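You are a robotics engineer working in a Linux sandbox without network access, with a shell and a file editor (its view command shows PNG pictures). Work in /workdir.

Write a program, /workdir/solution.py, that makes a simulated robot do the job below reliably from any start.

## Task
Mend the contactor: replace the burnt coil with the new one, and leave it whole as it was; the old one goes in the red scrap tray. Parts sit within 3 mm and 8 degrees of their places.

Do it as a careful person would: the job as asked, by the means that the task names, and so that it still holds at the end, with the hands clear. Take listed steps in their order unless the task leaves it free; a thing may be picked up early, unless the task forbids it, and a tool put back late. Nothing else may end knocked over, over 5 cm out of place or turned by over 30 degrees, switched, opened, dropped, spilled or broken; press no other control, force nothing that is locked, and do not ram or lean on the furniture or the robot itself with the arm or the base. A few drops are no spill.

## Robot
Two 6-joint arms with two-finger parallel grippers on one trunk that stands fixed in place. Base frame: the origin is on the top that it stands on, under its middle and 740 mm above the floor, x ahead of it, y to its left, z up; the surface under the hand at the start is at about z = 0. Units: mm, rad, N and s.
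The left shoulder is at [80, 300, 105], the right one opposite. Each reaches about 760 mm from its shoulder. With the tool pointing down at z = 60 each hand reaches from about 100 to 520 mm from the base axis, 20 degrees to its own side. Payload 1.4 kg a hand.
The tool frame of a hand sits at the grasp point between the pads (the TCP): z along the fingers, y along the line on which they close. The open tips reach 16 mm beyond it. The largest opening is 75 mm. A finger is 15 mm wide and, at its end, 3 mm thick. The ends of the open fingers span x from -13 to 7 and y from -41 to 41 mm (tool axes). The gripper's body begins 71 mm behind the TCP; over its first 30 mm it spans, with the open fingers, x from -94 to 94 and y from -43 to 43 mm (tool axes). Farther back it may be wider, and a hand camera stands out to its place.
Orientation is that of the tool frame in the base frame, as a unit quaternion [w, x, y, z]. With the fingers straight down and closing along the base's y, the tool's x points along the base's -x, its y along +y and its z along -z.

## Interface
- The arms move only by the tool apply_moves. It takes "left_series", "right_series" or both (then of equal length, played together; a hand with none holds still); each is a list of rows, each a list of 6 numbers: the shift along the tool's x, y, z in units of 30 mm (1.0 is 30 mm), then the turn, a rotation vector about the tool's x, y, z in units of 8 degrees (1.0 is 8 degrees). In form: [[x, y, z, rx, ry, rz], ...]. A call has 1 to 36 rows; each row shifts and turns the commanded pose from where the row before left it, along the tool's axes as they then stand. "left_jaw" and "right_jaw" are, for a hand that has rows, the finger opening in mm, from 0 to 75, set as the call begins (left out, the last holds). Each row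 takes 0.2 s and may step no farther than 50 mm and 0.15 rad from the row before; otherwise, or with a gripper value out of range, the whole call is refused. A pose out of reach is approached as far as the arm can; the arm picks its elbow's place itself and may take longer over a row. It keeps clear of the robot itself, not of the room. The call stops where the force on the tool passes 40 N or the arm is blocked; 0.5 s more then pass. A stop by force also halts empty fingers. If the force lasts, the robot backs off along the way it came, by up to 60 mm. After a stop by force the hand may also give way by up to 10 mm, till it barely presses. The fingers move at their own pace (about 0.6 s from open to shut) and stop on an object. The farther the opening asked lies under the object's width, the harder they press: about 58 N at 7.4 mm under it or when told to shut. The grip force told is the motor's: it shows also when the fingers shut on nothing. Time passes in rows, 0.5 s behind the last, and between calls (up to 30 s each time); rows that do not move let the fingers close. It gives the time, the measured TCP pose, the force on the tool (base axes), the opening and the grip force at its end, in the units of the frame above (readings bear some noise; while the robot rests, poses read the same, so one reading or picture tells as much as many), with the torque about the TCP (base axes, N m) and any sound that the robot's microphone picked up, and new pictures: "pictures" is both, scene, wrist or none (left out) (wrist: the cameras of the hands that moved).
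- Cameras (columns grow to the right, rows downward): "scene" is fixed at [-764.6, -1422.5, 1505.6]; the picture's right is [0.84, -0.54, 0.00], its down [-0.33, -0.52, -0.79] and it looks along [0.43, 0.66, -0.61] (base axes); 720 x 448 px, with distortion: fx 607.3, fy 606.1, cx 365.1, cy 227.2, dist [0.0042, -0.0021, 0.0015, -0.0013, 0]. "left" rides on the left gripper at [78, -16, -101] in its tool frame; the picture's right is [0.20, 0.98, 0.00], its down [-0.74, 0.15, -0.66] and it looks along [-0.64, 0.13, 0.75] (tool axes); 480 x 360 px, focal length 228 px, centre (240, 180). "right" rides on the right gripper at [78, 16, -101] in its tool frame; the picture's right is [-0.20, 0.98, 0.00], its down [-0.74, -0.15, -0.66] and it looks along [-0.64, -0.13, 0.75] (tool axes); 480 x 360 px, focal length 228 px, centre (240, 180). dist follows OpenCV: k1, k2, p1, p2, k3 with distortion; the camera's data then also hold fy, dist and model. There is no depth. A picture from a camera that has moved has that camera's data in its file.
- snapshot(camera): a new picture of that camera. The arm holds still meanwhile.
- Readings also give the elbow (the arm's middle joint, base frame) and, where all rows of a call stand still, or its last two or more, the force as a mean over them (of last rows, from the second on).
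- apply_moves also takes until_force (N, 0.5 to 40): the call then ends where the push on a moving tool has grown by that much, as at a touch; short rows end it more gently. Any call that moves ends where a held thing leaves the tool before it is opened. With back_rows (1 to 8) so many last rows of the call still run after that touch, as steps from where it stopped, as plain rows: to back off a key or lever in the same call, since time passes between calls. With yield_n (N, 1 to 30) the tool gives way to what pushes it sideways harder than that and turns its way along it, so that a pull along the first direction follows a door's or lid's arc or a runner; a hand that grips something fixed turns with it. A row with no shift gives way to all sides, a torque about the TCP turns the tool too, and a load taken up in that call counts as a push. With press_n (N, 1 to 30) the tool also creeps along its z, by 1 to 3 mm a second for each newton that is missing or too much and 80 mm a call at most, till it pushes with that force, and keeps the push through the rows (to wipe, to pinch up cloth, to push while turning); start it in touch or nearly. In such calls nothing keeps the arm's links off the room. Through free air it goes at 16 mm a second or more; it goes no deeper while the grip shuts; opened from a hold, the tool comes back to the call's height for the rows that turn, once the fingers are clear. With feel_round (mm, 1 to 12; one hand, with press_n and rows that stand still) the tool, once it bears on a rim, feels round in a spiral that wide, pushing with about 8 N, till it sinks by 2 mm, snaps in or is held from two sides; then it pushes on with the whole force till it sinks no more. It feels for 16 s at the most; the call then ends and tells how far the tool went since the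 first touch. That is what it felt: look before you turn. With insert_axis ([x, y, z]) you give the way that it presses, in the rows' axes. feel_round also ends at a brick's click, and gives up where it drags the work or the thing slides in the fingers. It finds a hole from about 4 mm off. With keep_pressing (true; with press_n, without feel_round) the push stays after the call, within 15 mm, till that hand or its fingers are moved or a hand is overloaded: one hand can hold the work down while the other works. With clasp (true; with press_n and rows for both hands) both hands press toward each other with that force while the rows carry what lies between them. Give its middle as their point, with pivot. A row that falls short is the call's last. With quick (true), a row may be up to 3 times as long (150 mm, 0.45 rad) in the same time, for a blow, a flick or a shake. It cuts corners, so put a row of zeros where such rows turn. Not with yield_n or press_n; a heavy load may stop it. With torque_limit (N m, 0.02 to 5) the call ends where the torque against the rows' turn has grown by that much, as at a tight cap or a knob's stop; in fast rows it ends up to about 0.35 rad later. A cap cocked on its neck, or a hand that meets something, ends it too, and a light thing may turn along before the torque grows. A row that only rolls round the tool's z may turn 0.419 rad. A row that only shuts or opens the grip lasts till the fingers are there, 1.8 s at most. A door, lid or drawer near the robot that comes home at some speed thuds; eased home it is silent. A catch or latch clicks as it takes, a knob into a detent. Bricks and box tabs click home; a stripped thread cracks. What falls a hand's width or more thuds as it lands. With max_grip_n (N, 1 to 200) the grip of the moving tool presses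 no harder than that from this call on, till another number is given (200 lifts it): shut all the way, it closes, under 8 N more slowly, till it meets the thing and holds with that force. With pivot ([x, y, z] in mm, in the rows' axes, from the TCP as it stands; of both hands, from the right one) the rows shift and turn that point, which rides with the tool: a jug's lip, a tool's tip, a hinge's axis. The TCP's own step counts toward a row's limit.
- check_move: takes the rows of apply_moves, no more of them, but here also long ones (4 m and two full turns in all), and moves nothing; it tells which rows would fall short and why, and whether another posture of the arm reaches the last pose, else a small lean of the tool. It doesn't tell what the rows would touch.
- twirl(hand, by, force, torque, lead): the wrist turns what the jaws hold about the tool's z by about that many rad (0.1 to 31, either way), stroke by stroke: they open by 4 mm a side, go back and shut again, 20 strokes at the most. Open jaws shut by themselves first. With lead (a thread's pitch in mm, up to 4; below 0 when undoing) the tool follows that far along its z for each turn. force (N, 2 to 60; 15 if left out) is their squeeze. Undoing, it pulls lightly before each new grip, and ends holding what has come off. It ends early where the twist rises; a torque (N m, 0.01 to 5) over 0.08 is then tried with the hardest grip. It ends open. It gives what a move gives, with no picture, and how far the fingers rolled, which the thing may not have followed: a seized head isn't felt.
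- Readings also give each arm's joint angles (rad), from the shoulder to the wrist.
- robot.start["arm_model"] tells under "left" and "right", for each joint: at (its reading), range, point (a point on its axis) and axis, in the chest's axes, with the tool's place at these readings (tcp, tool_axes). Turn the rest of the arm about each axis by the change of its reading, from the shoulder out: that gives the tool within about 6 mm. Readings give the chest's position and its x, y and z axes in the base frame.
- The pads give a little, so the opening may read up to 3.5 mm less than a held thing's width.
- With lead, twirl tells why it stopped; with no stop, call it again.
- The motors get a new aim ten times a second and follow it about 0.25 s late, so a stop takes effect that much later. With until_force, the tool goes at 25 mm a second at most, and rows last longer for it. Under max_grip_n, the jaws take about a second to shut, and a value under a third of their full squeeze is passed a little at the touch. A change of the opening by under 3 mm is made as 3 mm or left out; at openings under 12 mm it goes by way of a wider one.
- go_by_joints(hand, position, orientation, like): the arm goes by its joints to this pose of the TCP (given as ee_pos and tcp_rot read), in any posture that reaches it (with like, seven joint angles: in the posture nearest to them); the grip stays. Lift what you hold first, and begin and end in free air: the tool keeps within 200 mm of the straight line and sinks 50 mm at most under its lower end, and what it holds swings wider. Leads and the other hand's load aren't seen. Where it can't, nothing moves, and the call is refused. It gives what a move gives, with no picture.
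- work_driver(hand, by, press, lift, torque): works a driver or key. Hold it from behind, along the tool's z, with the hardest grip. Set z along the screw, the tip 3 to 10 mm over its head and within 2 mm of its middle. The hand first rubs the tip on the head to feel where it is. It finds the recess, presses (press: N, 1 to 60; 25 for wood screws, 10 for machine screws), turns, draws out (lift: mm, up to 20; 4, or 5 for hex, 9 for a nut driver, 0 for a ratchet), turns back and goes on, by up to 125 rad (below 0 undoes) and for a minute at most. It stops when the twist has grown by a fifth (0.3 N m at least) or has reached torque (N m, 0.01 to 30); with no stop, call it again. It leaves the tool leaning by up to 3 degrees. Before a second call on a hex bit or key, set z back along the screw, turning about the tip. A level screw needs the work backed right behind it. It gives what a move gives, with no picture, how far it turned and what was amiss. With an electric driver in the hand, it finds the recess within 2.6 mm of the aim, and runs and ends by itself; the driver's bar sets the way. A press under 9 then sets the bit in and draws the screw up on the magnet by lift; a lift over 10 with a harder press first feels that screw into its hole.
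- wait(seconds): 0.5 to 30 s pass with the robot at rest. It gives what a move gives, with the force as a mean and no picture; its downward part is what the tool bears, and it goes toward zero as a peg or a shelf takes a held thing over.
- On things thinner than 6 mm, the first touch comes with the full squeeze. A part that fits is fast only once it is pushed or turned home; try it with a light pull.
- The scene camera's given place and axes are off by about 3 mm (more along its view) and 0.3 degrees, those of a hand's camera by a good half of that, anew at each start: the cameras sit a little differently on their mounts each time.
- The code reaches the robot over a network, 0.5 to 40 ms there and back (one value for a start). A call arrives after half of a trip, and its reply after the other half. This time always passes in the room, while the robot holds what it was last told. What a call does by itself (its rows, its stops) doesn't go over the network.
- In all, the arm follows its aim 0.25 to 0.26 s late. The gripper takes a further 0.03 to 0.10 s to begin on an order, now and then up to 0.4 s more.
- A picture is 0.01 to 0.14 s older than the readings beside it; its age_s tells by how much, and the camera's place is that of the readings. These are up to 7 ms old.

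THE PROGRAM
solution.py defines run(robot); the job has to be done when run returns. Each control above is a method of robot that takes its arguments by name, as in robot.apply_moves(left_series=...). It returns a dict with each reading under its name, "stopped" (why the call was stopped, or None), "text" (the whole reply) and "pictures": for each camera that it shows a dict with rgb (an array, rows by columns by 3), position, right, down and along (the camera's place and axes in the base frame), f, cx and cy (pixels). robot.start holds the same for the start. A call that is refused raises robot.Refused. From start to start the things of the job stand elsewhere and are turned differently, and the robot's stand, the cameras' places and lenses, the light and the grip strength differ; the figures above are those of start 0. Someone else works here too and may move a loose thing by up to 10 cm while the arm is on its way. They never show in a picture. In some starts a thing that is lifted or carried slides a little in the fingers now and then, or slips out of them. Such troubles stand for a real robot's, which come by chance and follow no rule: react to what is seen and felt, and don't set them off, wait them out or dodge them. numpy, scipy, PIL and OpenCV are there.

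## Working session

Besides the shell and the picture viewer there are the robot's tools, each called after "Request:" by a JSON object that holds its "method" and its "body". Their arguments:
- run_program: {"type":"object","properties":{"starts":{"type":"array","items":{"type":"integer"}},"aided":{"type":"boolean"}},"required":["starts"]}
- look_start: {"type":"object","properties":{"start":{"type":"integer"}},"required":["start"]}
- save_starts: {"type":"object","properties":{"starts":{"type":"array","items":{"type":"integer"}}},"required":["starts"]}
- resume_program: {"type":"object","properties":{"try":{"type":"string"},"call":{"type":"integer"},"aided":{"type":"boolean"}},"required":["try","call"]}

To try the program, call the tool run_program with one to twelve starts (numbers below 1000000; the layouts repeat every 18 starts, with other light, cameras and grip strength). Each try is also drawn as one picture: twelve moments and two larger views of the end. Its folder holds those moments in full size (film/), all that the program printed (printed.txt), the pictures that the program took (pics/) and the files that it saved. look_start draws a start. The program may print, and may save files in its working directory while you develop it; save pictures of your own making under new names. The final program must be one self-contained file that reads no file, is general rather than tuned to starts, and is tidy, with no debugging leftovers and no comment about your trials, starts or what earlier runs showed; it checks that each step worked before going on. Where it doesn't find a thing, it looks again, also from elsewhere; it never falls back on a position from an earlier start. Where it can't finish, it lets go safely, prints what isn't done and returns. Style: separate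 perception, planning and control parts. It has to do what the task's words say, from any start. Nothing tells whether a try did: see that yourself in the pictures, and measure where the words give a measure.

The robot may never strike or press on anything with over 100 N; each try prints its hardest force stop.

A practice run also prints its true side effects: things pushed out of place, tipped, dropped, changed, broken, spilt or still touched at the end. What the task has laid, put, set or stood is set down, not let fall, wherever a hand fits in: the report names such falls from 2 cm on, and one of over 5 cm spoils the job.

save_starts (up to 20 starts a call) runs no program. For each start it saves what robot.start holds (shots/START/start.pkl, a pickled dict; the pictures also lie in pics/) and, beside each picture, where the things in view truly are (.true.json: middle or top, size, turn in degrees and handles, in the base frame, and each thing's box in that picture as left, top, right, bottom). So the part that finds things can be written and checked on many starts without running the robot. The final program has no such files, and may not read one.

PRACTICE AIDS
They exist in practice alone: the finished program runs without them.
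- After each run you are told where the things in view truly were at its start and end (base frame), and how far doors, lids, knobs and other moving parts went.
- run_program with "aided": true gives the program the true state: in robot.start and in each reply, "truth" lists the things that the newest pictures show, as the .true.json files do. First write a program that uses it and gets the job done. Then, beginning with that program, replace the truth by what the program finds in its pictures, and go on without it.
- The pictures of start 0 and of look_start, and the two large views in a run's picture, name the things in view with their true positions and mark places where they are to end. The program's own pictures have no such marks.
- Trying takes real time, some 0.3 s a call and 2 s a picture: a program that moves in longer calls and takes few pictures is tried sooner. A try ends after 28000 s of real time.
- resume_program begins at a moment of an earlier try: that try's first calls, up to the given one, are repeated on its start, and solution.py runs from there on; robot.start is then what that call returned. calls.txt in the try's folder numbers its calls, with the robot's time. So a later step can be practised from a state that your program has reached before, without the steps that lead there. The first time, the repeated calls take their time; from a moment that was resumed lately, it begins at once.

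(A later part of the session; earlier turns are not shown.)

Request:
{"method": "run_program", "body": {"starts": [1,4,7,10,14,16], "aided": true}}

```text
start 1: the program ran to its end; ended at 99 s after 136 calls; force stops 0; side effects: none; picture: runs/007_start1/film.png
truly, at the start (base frame, mm): new coil middle [299.0, 238.0, 15.0], turned -8.0 degrees; contactor cover middle [300.0, 50.0, 70.0], turned -90.0 degrees; red scrap tray top [320.0, -220.0, 3.0], turned -90.0 degrees; red scrap tray middle [320.0, -220.0, 20.0], turned -90.0 degrees; contactor leaflet middle [544.0, 97.0, 133.0], turned -91.0 degrees; parts box middle [620.0, -420.0, 25.0], turned -96.0 degrees
truly, at the end (base frame, mm): new coil middle [299.0, 238.0, 15.0], turned -8.0 degrees; contact carrier middle [300.0, 50.0, 91.0], turned -90.0 degrees; contactor cover middle [300.0, 50.0, 70.0], turned -90.0 degrees; red scrap tray top [320.0, -220.0, 3.0], turned -90.0 degrees; red scrap tray middle [320.0, -220.0, 20.0], turned -90.0 degrees; contactor leaflet middle [544.0, 97.0, 133.0], turned -91.0 degrees; parts box middle [620.0, -420.0, 25.0], turned -96.0 degrees
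 cmd [250.  50. 145.] F [-1.5  2.4 -1.2] w 75.0 ff 0.0 []
left_19 left t 42.2 pos [250.4  89.6 144.7] cmd [250.  90. 145.] F [ 0.6 -1.1 -0.2] w 75.0 ff 0.0 []
left_20 left t 44.2 pos [280.1 129.2 144.8] cmd [280. 130. 145.] F [ 0.9 -0.4  1.2] w 75.0 ff 0.1 []
left_21 left t 46.9 pos [259.8 110.9 168.9] cmd [260. 110. 170.] F [ 0.1  0.9 -1.5] w 75.0 ff 0.1 []
right_01 right t 57.8 pos [258.6 -11.  169.8] cmd [260. -10. 170.] F [-0.6 -2.  -0.5] w 75.0 ff 0.1 []
right_02 right t 59.9 pos [249.2  48.9 176.6] cmd [250.  50. 175.] F [-1.4 -2.8 -1.8] w 75.0 ff 0.0 []
right_03 right t 61.6 pos [277.7  46.9 151.2] cmd [280.  50. 150.] F [-0.9 -2.4 -1. ] w 75.0 ff 0.0 []
right_04 right t 63.2 pos [251.3  49.1 142.2] cmd [250.  50. 145.] F [0.4 3.5 1.3] w 75.0 ff 0.0 []
right_05 right t 64.9 pos [209.1  49.8 135.4] cmd [210.  50. 140.] F [0.6 1.9 0.4] w 75.0 ff 0.0 []
right_06 right t 66.6 pos [199.4  50.1  96.7] cmd [200.  50. 100.] F [0.3 1.5 0.7] w 75.0 ff 0.0 []
right_07 right t 68.3 pos [198.8  50.2  71. ] cmd [200.  50.  70.] F [0.1 1.4 0.3] w 75.0 ff 0.0 []
right_08 right t 70.0 pos [198.3  47.8  92.5] cmd [200.  50. 100.] F [ 0.4  0.3 -0.2] w 75.0 ff 0.1 []
right_09 right t 71.7 pos [208.3  49.6 142.2] cmd [210.  50. 140.] F [-1.2 -2.  -1.1] w 75.0 ff 0.1 []
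right_10 right t 73.3 pos [248.7  49.2 146.4] cmd [250.  50. 145.] F [-1.1 -1.6 -2. ] w 75.0 ff 0.0 []
right_11 right t 74.8 pos [252.4  61.9 146.2] cmd [250.  65. 145.] F [-1.  -2.8 -1.6] w 75.0 ff 0.0 []
right_12 right t 76.3 pos [249.4  50.9 141.4] cmd [250.  50. 145.] F [1.9 3.2 0.8] w 75.0 ff 0.1 []
right_13 right t 77.8 pos [248.8  35.4 142.5] cmd [250.  35. 145.] F [1.1 1.7 0.8] w 75.0 ff 0.0 []
right_14 right t 79.2 pos [251.7  46.8 146.7] cmd [250.  50. 145.] F [-1.2 -1.7 -0.7] w 75.0 ff 0.1 []
right_15 right t 80.9 pos [250.3  47.6 146.8] cmd [250.  50. 145.] F [-0.4 -1.5  0. ] w 75.0 ff 0.0 []
right_16 right t 82.7 pos [249.2  49.2 146.4] cmd [250.  50. 145.] F [-0.7 -1.5 -1.3] w 75.0 ff 0.1 []
right_17 right t 84.4 pos [249.8  49.7 142.3] cmd [250.  50. 145.] F [-0.4  1.7  1.1] w 75.0 ff 0.1 []
right_18 right t 86.1 pos [248.5  49.5 147.1] cmd [250.  50. 145.] F [-1.4 -1.5 -2.1] w 75.0 ff 0.1 []
right_19 right t 88.8 pos [249.   10.7 142.5] cmd [250.  10. 145.] F [1.5 1.6 0.5] w 75.0 ff 0.1 []
right_20 right t 90.8 pos [279.4 -29.9 141.9] cmd [280. -30. 145.] F [1.5 0.8 1. ] w 75.0 ff 0.0 []
right_21 right t 93.5 pos [259.7 -11.6 169.8] cmd [260. -10. 170.] F [-0.1 -1.9 -0.4] w 75.0 ff 0.1 []

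start 4: the program ran to its end; ended at 85 s after 106 calls; force stops 0; side effects: none; picture: runs/007_start4/film.png
truly, at the start (base frame, mm): new coil middle [272.0, 71.0, 15.0], turned 152.0 degrees; contact carrier middle [250.0, -100.0, 91.0], turned -90.0 degrees; contactor cover middle [250.0, -100.0, 70.0], turned -90.0 degrees; red scrap tray top [270.0, -370.0, 3.0], turned -90.0 degrees; red scrap tray middle [270.0, -370.0, 20.0], turned -90.0 degrees; contactor leaflet middle [497.0, -126.0, 133.0], turned -89.0 degrees; parts box middle [570.0, -570.0, 25.0], turned -96.0 degrees
truly, at the end (base frame, mm): new coil middle [272.0, 71.0, 15.0], turned 152.0 degrees; contact carrier middle [250.0, -100.0, 91.0], turned -90.0 degrees; contactor cover middle [250.0, -100.0, 70.0], turned -90.0 degrees; red scrap tray top [270.0, -370.0, 3.0], turned -90.0 degrees; red scrap tray middle [270.0, -370.0, 20.0], turned -90.0 degrees; contactor leaflet middle [497.0, -126.0, 133.0], turned -89.0 degrees; parts box middle [570.0, -570.0, 25.0], turned -96.0 degrees
42.1] cmd [200. -60. 145.] F [ 0.5 -2.   2. ] w 75.1 ff 0.0 []
left_20 left t 30.2 pos [230.6 -21.1 142.4] cmd [230. -20. 145.] F [ 0.4 -2.2  1.2] w 75.1 ff 0.1 []
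left_21 left t 32.9 pos [210.6 -38.8 170.3] cmd [210. -40. 170.] F [ 0.   2.1 -0.9] w 75.1 ff 0.0 []
right_01 right t 43.8 pos [ 207.2 -160.7  168.5] cmd [ 210. -160.  170.] F [ 0.1 -1.  -0.5] w 75.1 ff 0.0 []
right_02 right t 46.0 pos [199.5 -99.9 173.9] cmd [ 200. -100.  175.] F [ 0.1 -0.5 -1.1] w 75.1 ff 0.1 []
right_03 right t 47.8 pos [229.8 -98.4 152.5] cmd [ 230. -100.  150.] F [-0.6  0.5 -0.2] w 75.1 ff 0.0 []
right_04 right t 49.5 pos [202.7 -97.4 145.6] cmd [ 200. -100.  145.] F [0.9 1.5 1. ] w 75.1 ff 0.0 []
right_05 right t 51.2 pos [162.2 -96.6 140.9] cmd [ 160. -100.  140.] F [ 1.3  1.  -0.1] w 75.1 ff 0.0 []
right_06 right t 52.9 pos [ 150.3 -100.3  101.2] cmd [ 150. -100.  100.] F [0.5 0.9 0.3] w 75.1 ff 0.1 []
right_07 right t 54.6 pos [149.3 -98.8  74. ] cmd [ 150. -100.   70.] F [0.2 0.  1. ] w 75.1 ff 0.1 []
right_08 right t 56.4 pos [ 149.5 -101.3   94.9] cmd [ 150. -100.  100.] F [-0.2  0.1 -0.9] w 75.1 ff 0.0 []
right_09 right t 58.1 pos [ 160.2 -101.2  138.4] cmd [ 160. -100.  140.] F [-0.4 -0.1 -1.6] w 75.1 ff 0.0 []
right_10 right t 59.8 pos [ 198.3 -102.8  143.6] cmd [ 200. -100.  145.] F [-1.  -1.7 -1.4] w 75.1 ff 0.0 []
right_11 right t 61.3 pos [199.5 -89.6 143.4] cmd [200. -85. 145.] F [-0.3 -1.5 -0.7] w 75.1 ff 0.0 []
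right_12 right t 62.9 pos [200.9 -98.1 144.8] cmd [ 200. -100.  145.] F [0.7 0.4 0.4] w 75.1 ff 0.0 []
right_13 right t 64.4 pos [ 200.7 -112.1  144.9] cmd [ 200. -115.  145.] F [0.  1.2 1. ] w 75.1 ff 0.0 []
right_14 right t 65.9 pos [ 199.7 -103.1  144.1] cmd [ 200. -100.  145.] F [-0.4 -1.8 -0.5] w 75.1 ff 0.0 []
right_15 right t 67.6 pos [ 200.4 -102.   144.1] cmd [ 200. -100.  145.] F [-0.4 -0.2  0.1] w 75.1 ff 0.1 []
right_16 right t 69.3 pos [200.  -99.9 144. ] cmd [ 200. -100.  145.] F [-1.9 -1.6 -0.9] w 75.1 ff 0.0 []
right_17 right t 71.0 pos [200.4 -99.3 145.4] cmd [ 200. -100.  145.] F [1.  1.4 1.5] w 75.1 ff 0.0 []
right_18 right t 72.8 pos [200.6 -99.8 144.6] cmd [ 200. -100.  145.] F [-0.4 -0.7 -1.2] w 75.1 ff 0.2 []
right_19 right t 75.5 pos [ 201.2 -140.   145.1] cmd [ 200. -140.  145.] F [1.2 1.2 1.2] w 75.1 ff 0.0 []
right_20 right t 77.6 pos [ 230.8 -180.1  146.2] cmd [ 230. -180.  145.] F [ 0.2 -0.6 -0.1] w 75.1 ff 0.1 []
right_21 right t 80.3 pos [ 210.5 -161.4  168.2] cmd [ 210. -160.  170.] F [-1.1 -1.5 -0.5] w 75.1 ff 0.1 []

start 7: the program ran to its end; ended at 99 s after 133 calls; force stops 0; side effects: none; picture: runs/007_start7/film.png
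truly, at the start (base frame, mm): new coil middle [20.0, 88.0, 15.0], turned -23.0 degrees; contact carrier middle [200.0, -50.0, 91.0], turned -90.0 degrees; contactor cover middle [200.0, -50.0, 70.0], turned -90.0 degrees; red scrap tray top [220.0, -320.0, 3.0], turned -90.0 degrees; red scrap tray middle [220.0, -320.0, 20.0], turned -90.0 degrees; contactor leaflet middle [461.0, -98.0, 133.0], turned -93.0 degrees; parts box middle [520.0, -520.0, 25.0], turned -96.0 degrees; spray bottle middle [730.0, 50.0, 255.0], turned 90.0 degrees; duct cover middle [820.0, 300.0, 123.0], turned 90.0 degrees
truly, at the end (base frame, mm): new coil middle [20.0, 88.0, 15.0], turned -23.0 degrees; contact carrier middle [200.0, -50.0, 91.0], turned -90.0 degrees; contactor cover middle [200.0, -50.0, 70.0], turned -90.0 degrees; red scrap tray top [220.0, -320.0, 3.0], turned -90.0 degrees; red scrap tray middle [220.0, -320.0, 20.0], turned -90.0 degrees; contactor leaflet middle [461.0, -98.0, 133.0], turned -93.0 degrees; parts box middle [520.0, -520.0, 25.0], turned -96.0 degrees
ight t 60.2 pos [149.  -51.3 174.4] cmd [150. -50. 175.] F [ 0.9 -1.6 -2. ] w 75.0 ff 0.0 []
right_03 right t 61.9 pos [177.5 -48.2 154.1] cmd [180. -50. 150.] F [0.  0.8 0.3] w 75.0 ff 0.1 []
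right_04 right t 63.6 pos [152.2 -48.8 142.6] cmd [150. -50. 145.] F [0.8 2.  1.2] w 75.0 ff 0.1 []
right_05 right t 65.3 pos [112.  -45.8 137.3] cmd [110. -50. 140.] F [1.1 1.9 1.3] w 75.0 ff 0.0 []
       ["right hand out of reach, approached as far as the arm can: row 1 (row 1: the arm would meet the robot's body; short by 4.0 mm and 0.0 rad)"]
right_06 right t 66.9 pos [106.1 -50.1 121.4] cmd [106.  -49.9 121.4] F [0.  1.9 0.9] w 75.0 ff 0.1 []
       ["right hand out of reach, approached as far as the arm can: row 1 (row 1: the arm would meet the robot's body; short by 17.0 mm and 0.017 rad)"]
right_07 right t 68.4 pos [106.1 -50.1 121.4] cmd [106.1 -50.1 121.4] F [0.  1.3 0.7] w 75.0 ff 0.1 []
       ["right hand out of reach, approached as far as the arm can: row 1 (row 1: the arm would meet the robot's body; short by 22.0 mm and 0.052 rad)"]
right_08 right t 69.9 pos [106.1 -50.1 121.4] cmd [106.1 -50.1 121.4] F [0.4 2.2 1.5] w 75.0 ff 0.1 []
right_09 right t 71.4 pos [109.5 -51.  135.8] cmd [110. -50. 140.] F [-0.4 -0.5 -1.7] w 75.0 ff 0.0 []
right_10 right t 73.1 pos [149.3 -52.8 145.7] cmd [150. -50. 145.] F [-1.1 -0.4 -0.4] w 75.0 ff 0.1 []
right_11 right t 74.6 pos [151.6 -39.4 145.1] cmd [150. -35. 145.] F [ 0.5 -1.4 -0.9] w 75.0 ff 0.1 []
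right_12 right t 76.1 pos [150.5 -47.5 145.8] cmd [150. -50. 145.] F [0.  1.  0.1] w 75.0 ff 0.1 []
right_13 right t 77.7 pos [150.8 -62.4 145.2] cmd [150. -65. 145.] F [0.1 2.1 0.8] w 75.0 ff 0.2 []
right_14 right t 79.2 pos [149.9 -53.6 144. ] cmd [150. -50. 145.] F [-0.4 -1.6 -0.4] w 75.0 ff 0.2 []
right_15 right t 80.9 pos [150.2 -50.5 144.4] cmd [150. -50. 145.] F [ 0.5 -0.1 -0.1] w 75.0 ff 0.0 []
right_16 right t 82.6 pos [148.7 -49.4 145.4] cmd [150. -50. 145.] F [ 0.6 -1.3 -0.8] w 75.0 ff 0.1 []
right_17 right t 84.3 pos [150.1 -48.  145.6] cmd [150. -50. 145.] F [ 1.   1.  -0.2] w 75.0 ff 0.1 []
right_18 right t 86.0 pos [149.9 -49.9 146.4] cmd [150. -50. 145.] F [-1.2 -1.5 -2. ] w 75.0 ff 0.1 []
right_19 right t 88.8 pos [148.9 -88.5 146.8] cmd [150. -90. 145.] F [-0.6  0.9 -0.3] w 75.0 ff 0.0 []
right_20 right t 91.1 pos [ 179.9 -128.6  145.9] cmd [ 180. -130.  145.] F [0.  0.6 0.2] w 75.0 ff 0.0 []
right_21 right t 93.8 pos [ 160.  -109.3  168.9] cmd [ 160. -110.  170.] F [ 1.1 -1.6 -1.1] w 75.0 ff 0.1 []

start 10: the program ran to its end; ended at 97 s after 136 calls; force stops 0; side effects: none; picture: runs/007_start10/film.png
truly, at the start (base frame, mm): new coil middle [280.0, 196.0, 15.0], turned 151.0 degrees; contactor cover middle [300.0, 50.0, 70.0], turned -90.0 degrees; red scrap tray middle [320.0, -220.0, 20.0], turned -90.0 degrees; contactor leaflet middle [557.0, 70.0, 133.0], turned -94.0 degrees; parts box middle [620.0, -420.0, 25.0], turned -96.0 degrees
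truly, at the end (base frame, mm): new coil middle [280.0, 196.0, 15.0], turned 151.0 degrees; contactor cover middle [300.0, 50.0, 70.0], turned -90.0 degrees; red scrap tray top [320.0, -220.0, 3.0], turned -90.0 degrees; red scrap tray middle [320.0, -220.0, 20.0], turned -90.0 degrees; contactor leaflet middle [557.0, 70.0, 133.0], turned -94.0 degrees; parts box middle [620.0, -420.0, 25.0], turned -96.0 degrees
 cmd [250.  50. 145.] F [-1.3  2.  -0.9] w 74.9 ff 0.1 []
left_19 left t 41.4 pos [249.9  88.5 145.5] cmd [250.  90. 145.] F [ 0.4 -1.3  0.8] w 74.9 ff 0.0 []
left_20 left t 43.4 pos [279.5 129.9 146.2] cmd [280. 130. 145.] F [ 0.6 -1.   1.6] w 74.9 ff 0.2 []
left_21 left t 46.0 pos [259.2 111.1 168.9] cmd [260. 110. 170.] F [ 0.   1.5 -0.7] w 74.9 ff 0.1 []
right_01 right t 56.8 pos [259.5 -13.1 169.3] cmd [260. -10. 170.] F [-0.1 -1.9 -1.6] w 74.9 ff 0.1 []
right_02 right t 58.8 pos [250.1  49.2 175.3] cmd [250.  50. 175.] F [-1.  -2.7 -2. ] w 74.9 ff 0.0 []
right_03 right t 60.6 pos [279.1  47.6 150.5] cmd [280.  50. 150.] F [0.  0.1 0.9] w 74.9 ff 0.0 []
right_04 right t 62.2 pos [253.2  49.3 139.9] cmd [250.  50. 145.] F [1.1 2.7 0.5] w 74.9 ff 0.0 []
right_05 right t 64.1 pos [210.2  50.1 136.2] cmd [210.  50. 140.] F [1.  2.8 0.8] w 74.9 ff 0.1 []
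right_06 right t 65.7 pos [199.3  50.1  97. ] cmd [200.  50. 100.] F [ 0.8  1.6 -0.1] w 74.9 ff 0.0 []
right_07 right t 67.3 pos [199.   49.   68.4] cmd [200.  50.  70.] F [ 0.6  1.3 -0.1] w 74.9 ff 0.1 []
right_08 right t 69.0 pos [198.8  47.3  90.5] cmd [200.  50. 100.] F [-0.5  0.3 -0.8] w 74.9 ff 0.1 []
right_09 right t 70.6 pos [208.3  48.4 142.2] cmd [210.  50. 140.] F [-1.2 -3.1 -0.9] w 74.9 ff 0.2 []
right_10 right t 72.2 pos [248.1  48.3 147.9] cmd [250.  50. 145.] F [-1.7 -2.7 -1.7] w 74.9 ff 0.1 []
right_11 right t 73.7 pos [251.   61.2 149.2] cmd [250.  65. 145.] F [-0.8 -3.1 -1.3] w 74.9 ff 0.0 []
right_12 right t 75.1 pos [247.8  50.2 141. ] cmd [250.  50. 145.] F [0.9 1.1 0.1] w 74.9 ff 0.1 []
right_13 right t 76.5 pos [247.7  34.8 141.6] cmd [250.  35. 145.] F [0.5 3.5 0.5] w 74.9 ff 0.1 []
right_14 right t 77.9 pos [250.1  46.1 146. ] cmd [250.  50. 145.] F [-1.6 -2.1 -1.8] w 74.9 ff 0.0 []
right_15 right t 79.6 pos [249.9  45.5 146.2] cmd [250.  50. 145.] F [-0.3 -0.9 -1. ] w 74.9 ff 0.0 []
right_16 right t 81.2 pos [249.2  48.8 145.4] cmd [250.  50. 145.] F [ 0.2 -2.1 -0.9] w 74.9 ff 0.1 []
right_17 right t 83.0 pos [248.7  49.5 140.9] cmd [250.  50. 145.] F [0.9 2.1 0.8] w 74.9 ff 0.0 []
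right_18 right t 84.7 pos [248.2  49.  145.4] cmd [250.  50. 145.] F [-0.9 -2.3 -1.9] w 74.9 ff 0.1 []
right_19 right t 87.3 pos [247.9  10.5 143.3] cmd [250.  10. 145.] F [1.  1.  0.9] w 74.9 ff 0.2 []
right_20 right t 89.3 pos [278.  -28.6 143.3] cmd [280. -30. 145.] F [1.3 1.2 1.5] w 74.9 ff 0.0 []
right_21 right t 91.9 pos [261.1 -10.9 169.2] cmd [260. -10. 170.] F [ 0.  -1.9 -1.4] w 74.9 ff 0.2 []

start 14: the program ran to its end; ended at 68 s after 79 calls; force stops 0; side effects: none; picture: runs/007_start14/film.png
truly, at the start (base frame, mm): new coil middle [55.0, -72.0, 15.0], turned 133.0 degrees; contact carrier middle [283.0, -71.0, 91.0], turned -45.0 degrees; contactor cover middle [283.0, -71.0, 70.0], turned -45.0 degrees; red scrap tray top [488.0, -247.0, 3.0], turned -45.0 degrees; red scrap tray middle [488.0, -247.0, 20.0], turned -45.0 degrees; contactor leaflet middle [468.0, 84.0, 133.0], turned -44.0 degrees; duct cover middle [474.0, 615.0, 123.0], turned 135.0 degrees; insulated screwdriver middle [799.0, 332.0, 133.0], turned 147.0 degrees
truly, at the end (base frame, mm): new coil middle [55.0, -72.0, 15.0], turned 133.0 degrees; contact carrier middle [283.0, -71.0, 91.0], turned -45.0 degrees; contactor cover middle [283.0, -71.0, 70.0], turned -45.0 degrees; red scrap tray top [488.0, -247.0, 3.0], turned -45.0 degrees; red scrap tray middle [488.0, -247.0, 20.0], turned -45.0 degrees; contactor leaflet middle [461.0, 81.0, 133.0], turned -42.0 degrees
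 -78.  146.7] cmd [219.4 -78.1 145. ] F [-1.7  3.2 -1.6] w 75.1 ff 0.0 []
left_20 left t 14.7 pos [211.2 -29.9 142.7] cmd [212.3 -28.6 145. ] F [ 1.5 -1.8  0.4] w 75.1 ff 0.1 []
right_01 right t 26.7 pos [ 296.  -144.6  168.4] cmd [ 297.1 -141.7  170. ] F [-1.2 -1.9 -1.8] w 75.1 ff 0.1 []
right_02 right t 28.8 pos [ 248.9 -106.5  173.1] cmd [ 247.6 -106.4  175. ] F [1.  0.4 0.8] w 75.1 ff 0.1 []
right_03 right t 30.5 pos [264.9 -89.7 148.8] cmd [268.9 -85.1 150. ] F [-0.9 -1.  -0.5] w 75.1 ff 0.0 []
right_04 right t 32.2 pos [ 248.9 -105.3  144.7] cmd [ 247.6 -106.4  145. ] F [-0.2  1.   1.1] w 75.1 ff 0.0 []
right_05 right t 33.8 pos [ 220.5 -134.6  140.6] cmd [ 219.4 -134.6  140. ] F [1.7 0.4 1.9] w 75.1 ff 0.0 []
right_06 right t 35.5 pos [ 213.2 -142.5   99.8] cmd [ 212.3 -141.7  100. ] F [1.2 1.6 0.4] w 75.1 ff 0.0 []
right_07 right t 37.2 pos [ 213.5 -141.8   72.6] cmd [ 212.3 -141.7   70. ] F [0.2 0.3 0.8] w 75.1 ff 0.1 []
right_08 right t 38.9 pos [ 211.8 -143.3   94. ] cmd [ 212.3 -141.7  100. ] F [-0.2 -0.8  0. ] w 75.1 ff 0.1 []
right_09 right t 40.6 pos [ 218.  -136.7  137. ] cmd [ 219.4 -134.6  140. ] F [-0.2 -0.9 -2. ] w 75.1 ff 0.1 []
right_10 right t 42.2 pos [ 245.3 -107.9  143. ] cmd [ 247.6 -106.4  145. ] F [-1.5 -0.9 -1.1] w 75.1 ff 0.0 []
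right_11 right t 43.7 pos [236.  -97.2 142.9] cmd [237.  -95.7 145. ] F [-1.1 -1.7 -0.8] w 75.1 ff 0.0 []
right_12 right t 45.2 pos [ 245.3 -106.1  142.6] cmd [ 247.6 -106.4  145. ] F [-0.8  0.  -0.9] w 75.1 ff 0.0 []
right_13 right t 46.7 pos [ 256.4 -117.3  142.9] cmd [ 258.3 -117.   145. ] F [-0.8 -0.3 -1.5] w 75.1 ff 0.2 []
right_14 right t 48.2 pos [ 248.3 -109.   143.1] cmd [ 247.6 -106.4  145. ] F [ 0.3 -1.  -0.6] w 75.1 ff 0.1 []
right_15 right t 49.9 pos [ 248.9 -109.1  143.1] cmd [ 247.6 -106.4  145. ] F [-0.2 -0.4 -1.1] w 75.1 ff 0.1 []
right_16 right t 51.5 pos [ 247.3 -108.   143.2] cmd [ 247.6 -106.4  145. ] F [-1.2  0.  -0.5] w 75.1 ff 0.1 []
right_17 right t 53.3 pos [ 248.3 -107.6  144. ] cmd [ 247.6 -106.4  145. ] F [1.8 0.7 1.6] w 75.1 ff 0.1 []
right_18 right t 55.0 pos [ 247.3 -108.3  143. ] cmd [ 247.6 -106.4  145. ] F [-0.5 -1.5 -2.2] w 75.1 ff 0.2 []
right_19 right t 57.7 pos [ 275.5 -134.4  143.9] cmd [ 275.9 -134.6  145. ] F [-1.2 -0.6 -1.3] w 75.1 ff 0.0 []
right_20 right t 59.8 pos [ 323.6 -142.7  143.4] cmd [ 325.4 -141.7  145. ] F [-2.3 -0.4 -1.3] w 75.1 ff 0.0 []
right_21 right t 62.4 pos [ 297.7 -141.8  168.3] cmd [ 297.1 -141.7  170. ] F [1.1 0.6 0.8] w 75.1 ff 0.0 []

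start 16: the program ran to its end; ended at 82 s after 100 calls; force stops 0; side effects: none; picture: runs/007_start16/film.png
truly, at the start (base frame, mm): new coil middle [161.0, 55.0, 15.0], turned -120.0 degrees; contact carrier middle [200.0, -100.0, 91.0], turned -90.0 degrees; contactor cover middle [200.0, -100.0, 70.0], turned -90.0 degrees; red scrap tray top [220.0, -370.0, 3.0], turned -90.0 degrees; red scrap tray middle [220.0, -370.0, 20.0], turned -90.0 degrees; contactor leaflet middle [461.0, -54.0, 133.0], turned -93.0 degrees; parts box middle [520.0, -570.0, 25.0], turned -96.0 degrees; duct cover middle [820.0, 250.0, 123.0], turned 90.0 degrees
truly, at the end (base frame, mm): new coil middle [161.0, 55.0, 15.0], turned -120.0 degrees; contact carrier middle [200.0, -100.0, 91.0], turned -90.0 degrees; contactor cover middle [200.0, -100.0, 70.0], turned -90.0 degrees; red scrap tray top [220.0, -370.0, 3.0], turned -90.0 degrees; red scrap tray middle [220.0, -370.0, 20.0], turned -90.0 degrees; contactor leaflet middle [461.0, -54.0, 133.0], turned -93.0 degrees; parts box middle [520.0, -570.0, 25.0], turned -96.0 degrees
0. 145.] F [ 0.1 -1.6  1.1] w 75.1 ff 0.0 []
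left_20 left t 26.8 pos [179.2 -20.4 144. ] cmd [180. -20. 145.] F [ 1.1 -1.2  0.5] w 75.1 ff 0.0 []
left_21 left t 29.5 pos [160.  -38.5 170.7] cmd [160. -40. 170.] F [ 0.6  1.8 -2.2] w 75.1 ff 0.0 []
right_01 right t 40.9 pos [ 158.6 -163.2  168.3] cmd [ 160. -160.  170.] F [-0.3 -0.7 -0.9] w 75.1 ff 0.0 []
right_02 right t 43.1 pos [ 149.  -101.6  173.4] cmd [ 150. -100.  175.] F [ 0.9 -1.9 -1.1] w 75.1 ff 0.1 []
right_03 right t 44.8 pos [180.2 -99.5 154.6] cmd [ 180. -100.  150.] F [-0.2  0.   1.2] w 75.1 ff 0.1 []
right_04 right t 46.5 pos [151.4 -97.7 147.6] cmd [ 150. -100.  145.] F [0.7 0.6 1.2] w 75.1 ff 0.0 []
right_05 right t 48.3 pos [109.4 -97.9 142.4] cmd [ 110. -100.  140.] F [1.3 0.4 0.9] w 75.1 ff 0.0 []
right_06 right t 50.0 pos [ 100.2 -100.5  102. ] cmd [ 100. -100.  100.] F [0.4 1.  0.8] w 75.1 ff 0.0 []
right_07 right t 51.7 pos [  99.9 -100.    73.4] cmd [ 100. -100.   70.] F [-0.5  0.   0.7] w 75.1 ff 0.2 []
right_08 right t 53.5 pos [  99.8 -103.4   95.3] cmd [ 100. -100.  100.] F [ 0.2 -0.5 -1.6] w 75.1 ff 0.2 []
right_09 right t 55.2 pos [ 111.5 -100.9  137.3] cmd [ 110. -100.  140.] F [-1.3 -1.1 -0.3] w 75.1 ff 0.0 []
right_10 right t 56.9 pos [ 149.1 -103.5  142.7] cmd [ 150. -100.  145.] F [-1.3 -1.3 -1.5] w 75.1 ff 0.0 []
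right_11 right t 58.5 pos [151.2 -90.5 142.3] cmd [150. -85. 145.] F [ 0.1 -0.8 -0.9] w 75.1 ff 0.1 []
right_12 right t 60.0 pos [151.8 -97.1 145.3] cmd [ 150. -100.  145.] F [-0.2  1.2  0.1] w 75.1 ff 0.0 []
right_13 right t 61.5 pos [ 151.5 -113.   145.7] cmd [ 150. -115.  145.] F [0.  0.8 1.3] w 75.1 ff 0.1 []
right_14 right t 63.1 pos [ 150.6 -104.1  143.7] cmd [ 150. -100.  145.] F [ 0.1 -1.4 -1.1] w 75.1 ff 0.1 []
right_15 right t 64.8 pos [ 150.9 -103.3  144.2] cmd [ 150. -100.  145.] F [ 0.2 -0.6 -0.3] w 75.1 ff 0.1 []
right_16 right t 66.5 pos [ 149.2 -101.2  143.3] cmd [ 150. -100.  145.] F [-0.3 -1.3  0. ] w 75.1 ff 0.0 []
right_17 right t 68.3 pos [ 149.8 -100.1  144.7] cmd [ 150. -100.  145.] F [1.3 1.  1. ] w 75.1 ff 0.0 []
right_18 right t 70.0 pos [ 149.4 -101.1  142.5] cmd [ 150. -100.  145.] F [-0.5 -0.1 -0.6] w 75.1 ff 0.0 []
right_19 right t 72.7 pos [ 150.3 -139.9  146.1] cmd [ 150. -140.  145.] F [-1.2  0.8  0.6] w 75.1 ff 0.1 []
right_20 right t 75.0 pos [ 181.1 -180.7  145.1] cmd [ 180. -180.  145.] F [0.4 0.3 1. ] w 75.1 ff 0.0 []
right_21 right t 77.7 pos [ 160.1 -161.1  166.8] cmd [ 160. -160.  170.] F [ 0.3 -0.6 -1.3] w 75.1 ff 0.1 []
```

```bash
cd /workdir; ls; ls dev runs; cat dev/kin.py; cat dev/lib.py
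```

```text
dev
pics
runs
shots
solution.py
start0
dev:
__pycache__
dims.txt
grid.py
kin.py
lib.py
mont.py
vis.py

runs:
002_start3
003_start3
004_start3
005_start3
006_start3
007_start1
007_start10
007_start14
007_start16
007_start4
007_start7
import numpy as np
from scipy.spatial.transform import Rotation as Rot
def rot(v): return Rot.from_rotvec(v).as_matrix()
def rotvec(R): return Rot.from_matrix(R).as_rotvec()
def pose(R,p):
    T=np.eye(4); T[:3,:3]=R; T[:3,3]=p; return T
def inv(T): return pose(T[:3,:3].T,-T[:3,:3].T@T[:3,3])
def quat(q): return Rot.from_quat([q[1],q[2],q[3],q[0]]).as_matrix()
DOWN=np.diag([-1.,1,-1])
def tool_R(yaw,tilt=0.,side=0.):
    "yaw: heading of camera look dir; tilt>0: fingers point forward"
    return rot([0,0,yaw])@rot([0,-tilt,0])@rot([side,0,0])@DOWN
J=[0,1,3,4,5,6]
class Kin:
    def __init__(s,start,hand):
        m=start['arm_model'][hand]; c=np.array(start['chest position'])
        s.at=np.array(m['at'])[J]; s.rng=np.array(m['range'])[J]
        s.pt=np.array(m['point'])[J]+c; s.ax=np.array(m['axis'])[J]; s.ax/=np.linalg.norm(s.ax,axis=1)[:,None]
        U,_,V=np.linalg.svd(np.array(m['tool_axes']).T)
        s.T0=pose(U@V,np.array(m['tcp'])+c)
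    def chain(s,q):
        T=np.eye(4); P=[];A=[]
        for i in range(6):
            P.append(T[:3,:3]@s.pt[i]+T[:3,3]); A.append(T[:3,:3]@s.ax[i])
            R=rot(s.ax[i]*(q[i]-s.at[i])); T=T@pose(R,s.pt[i]-R@s.pt[i])
        return T@s.T0,np.array(P),np.array(A)
    def fk(s,q): return s.chain(q)[0]
    def ik(s,T,q=None):
        if q is None:
            q=s.at.copy(); d=T[:2,3]-s.pt[0,:2]; q[0]=np.arctan2(d[1],d[0])*s.ax[0,2]
        q=q.copy()
        for it in range(40):
            F,P,A=s.chain(q)
            e=np.r_[T[:3,3]-F[:3,3],200*rotvec(T[:3,:3]@F[:3,:3].T)]
            if np.linalg.norm(e)<.05: break
            Jm=np.vstack([np.cross(A,F[:3,3]-P).T,200*A.T])
            dq=np.linalg.solve(Jm.T@Jm+25*np.eye(6),Jm.T@e)
            q+=dq*min(1,.5/np.abs(dq).max())
        ok=np.linalg.norm(e)<.5
        return q,(min((q-s.rng[:,0]).min(),(s.rng[:,1]-q).min()) if ok else -9)
import sys,pickle,time
from kin import *
class Arm:
    def __init__(s,robot,hand,model=None):
        s.r=robot; s.h=hand; s.k=Kin(model or pickle.load(open('/workdir/shots/0/start.pkl','rb')),hand); s.read(robot.start); s.cmd=s.T.copy(); s.n=0
    def read(s,r):
        h=s.h; s.last=r
        s.T=pose(quat(r[h+'_tcp_rot']),r[h+'_ee_pos']); s.q=np.array(r[h+'_joint angles'])[J]
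        s.F=np.array(r[h+'_force']); s.w=r[h+'_grip_width']
    def rows(s,poses):
        out=[];c=s.cmd
        for P in poses:
            D=inv(c)@P; out.append([*(D[:3,3]/30),*(rotvec(D[:3,:3])/np.radians(8))]); c=P
        return out
    def line(s,T,step=25,rs=.1):
        A=s.cmd; d=T[:3,3]-A[:3,3]; w=rotvec(T[:3,:3]@A[:3,:3].T)
        n=int(max(1,np.ceil(np.linalg.norm(d)/step),np.ceil(np.linalg.norm(w)/rs)))
        return [pose(rot(w*i/n)@A[:3,:3],A[:3,3]+d*i/n) for i in range(1,n+1)]
    def play(s,poses,jaw=None,**kw):
        for i in range(0,len(poses),36):
            P=poses[i:i+36]; a={s.h+'_series':[[float(x) for x in r] for r in s.rows(P)]}
            if jaw is not None: a[s.h+'_jaw']=jaw
            r=s.r.apply_moves(**a,**kw); s.read(r); s.cmd=P[-1]
            if 'out of reach' in r['text']:
                extra(r); s.cmd=s.T.copy(); break
            if r['stopped']:
                print('STOP',r['stopped']); s.cmd=s.T.copy(); break
        return r
    def go(s,T,step=25,**kw):
        q,m=s.k.ik(T,s.q)
        if m<0: print('unreachable',np.round(T[:3,3]),np.round(q,2),m)
        return s.play(s.line(T,step),**kw)
    def hold(s,n=2,**kw): return s.play([s.cmd]*n,**kw)
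    def shot(s,name):
        s.hold(1)
        r=s.r.snapshot(camera=s.h); p=r['pictures'][s.h]
        pickle.dump(dict(pic=p,T=s.T,q=s.q,w=s.w,truth=r.get('truth'),hand=s.h,cmd=s.cmd),open(f'{name}.pkl','wb'))
        s.show(name); return p
    def show(s,name=''):
        print(name,s.h,'t',s.last['time'],'pos',np.round(s.T[:3,3],1),'cmd',np.round(s.cmd[:3,3],1),'F',s.F,'w',s.w,'ff',s.last[s.h+'_finger_force'],[ (k,v) for k,v in s.last.items() if 'sound' in k or 'hear' in k])
def P(x,y,z,yaw=0,tilt=0,side=0): return pose(tool_R(np.radians(yaw),np.radians(tilt),np.radians(side)),[x,y,z])
def tr(r,*names):
    for t in r.get('truth',[]):
        if 'centre' in t and not any(k in t['name'] for k in('leaflet','box','tray','spray','duct','screwd')): print('      ',t['name'],t['centre'],t.get('size'),t.get('yaw'),t.get('tilt'))
def extra(r):
    x=[l for l in r['text'].split('\n') if not l.startswith(('left_','right_','chest','time','left joints','right joints'))]
    if x: print('      ',x)
```

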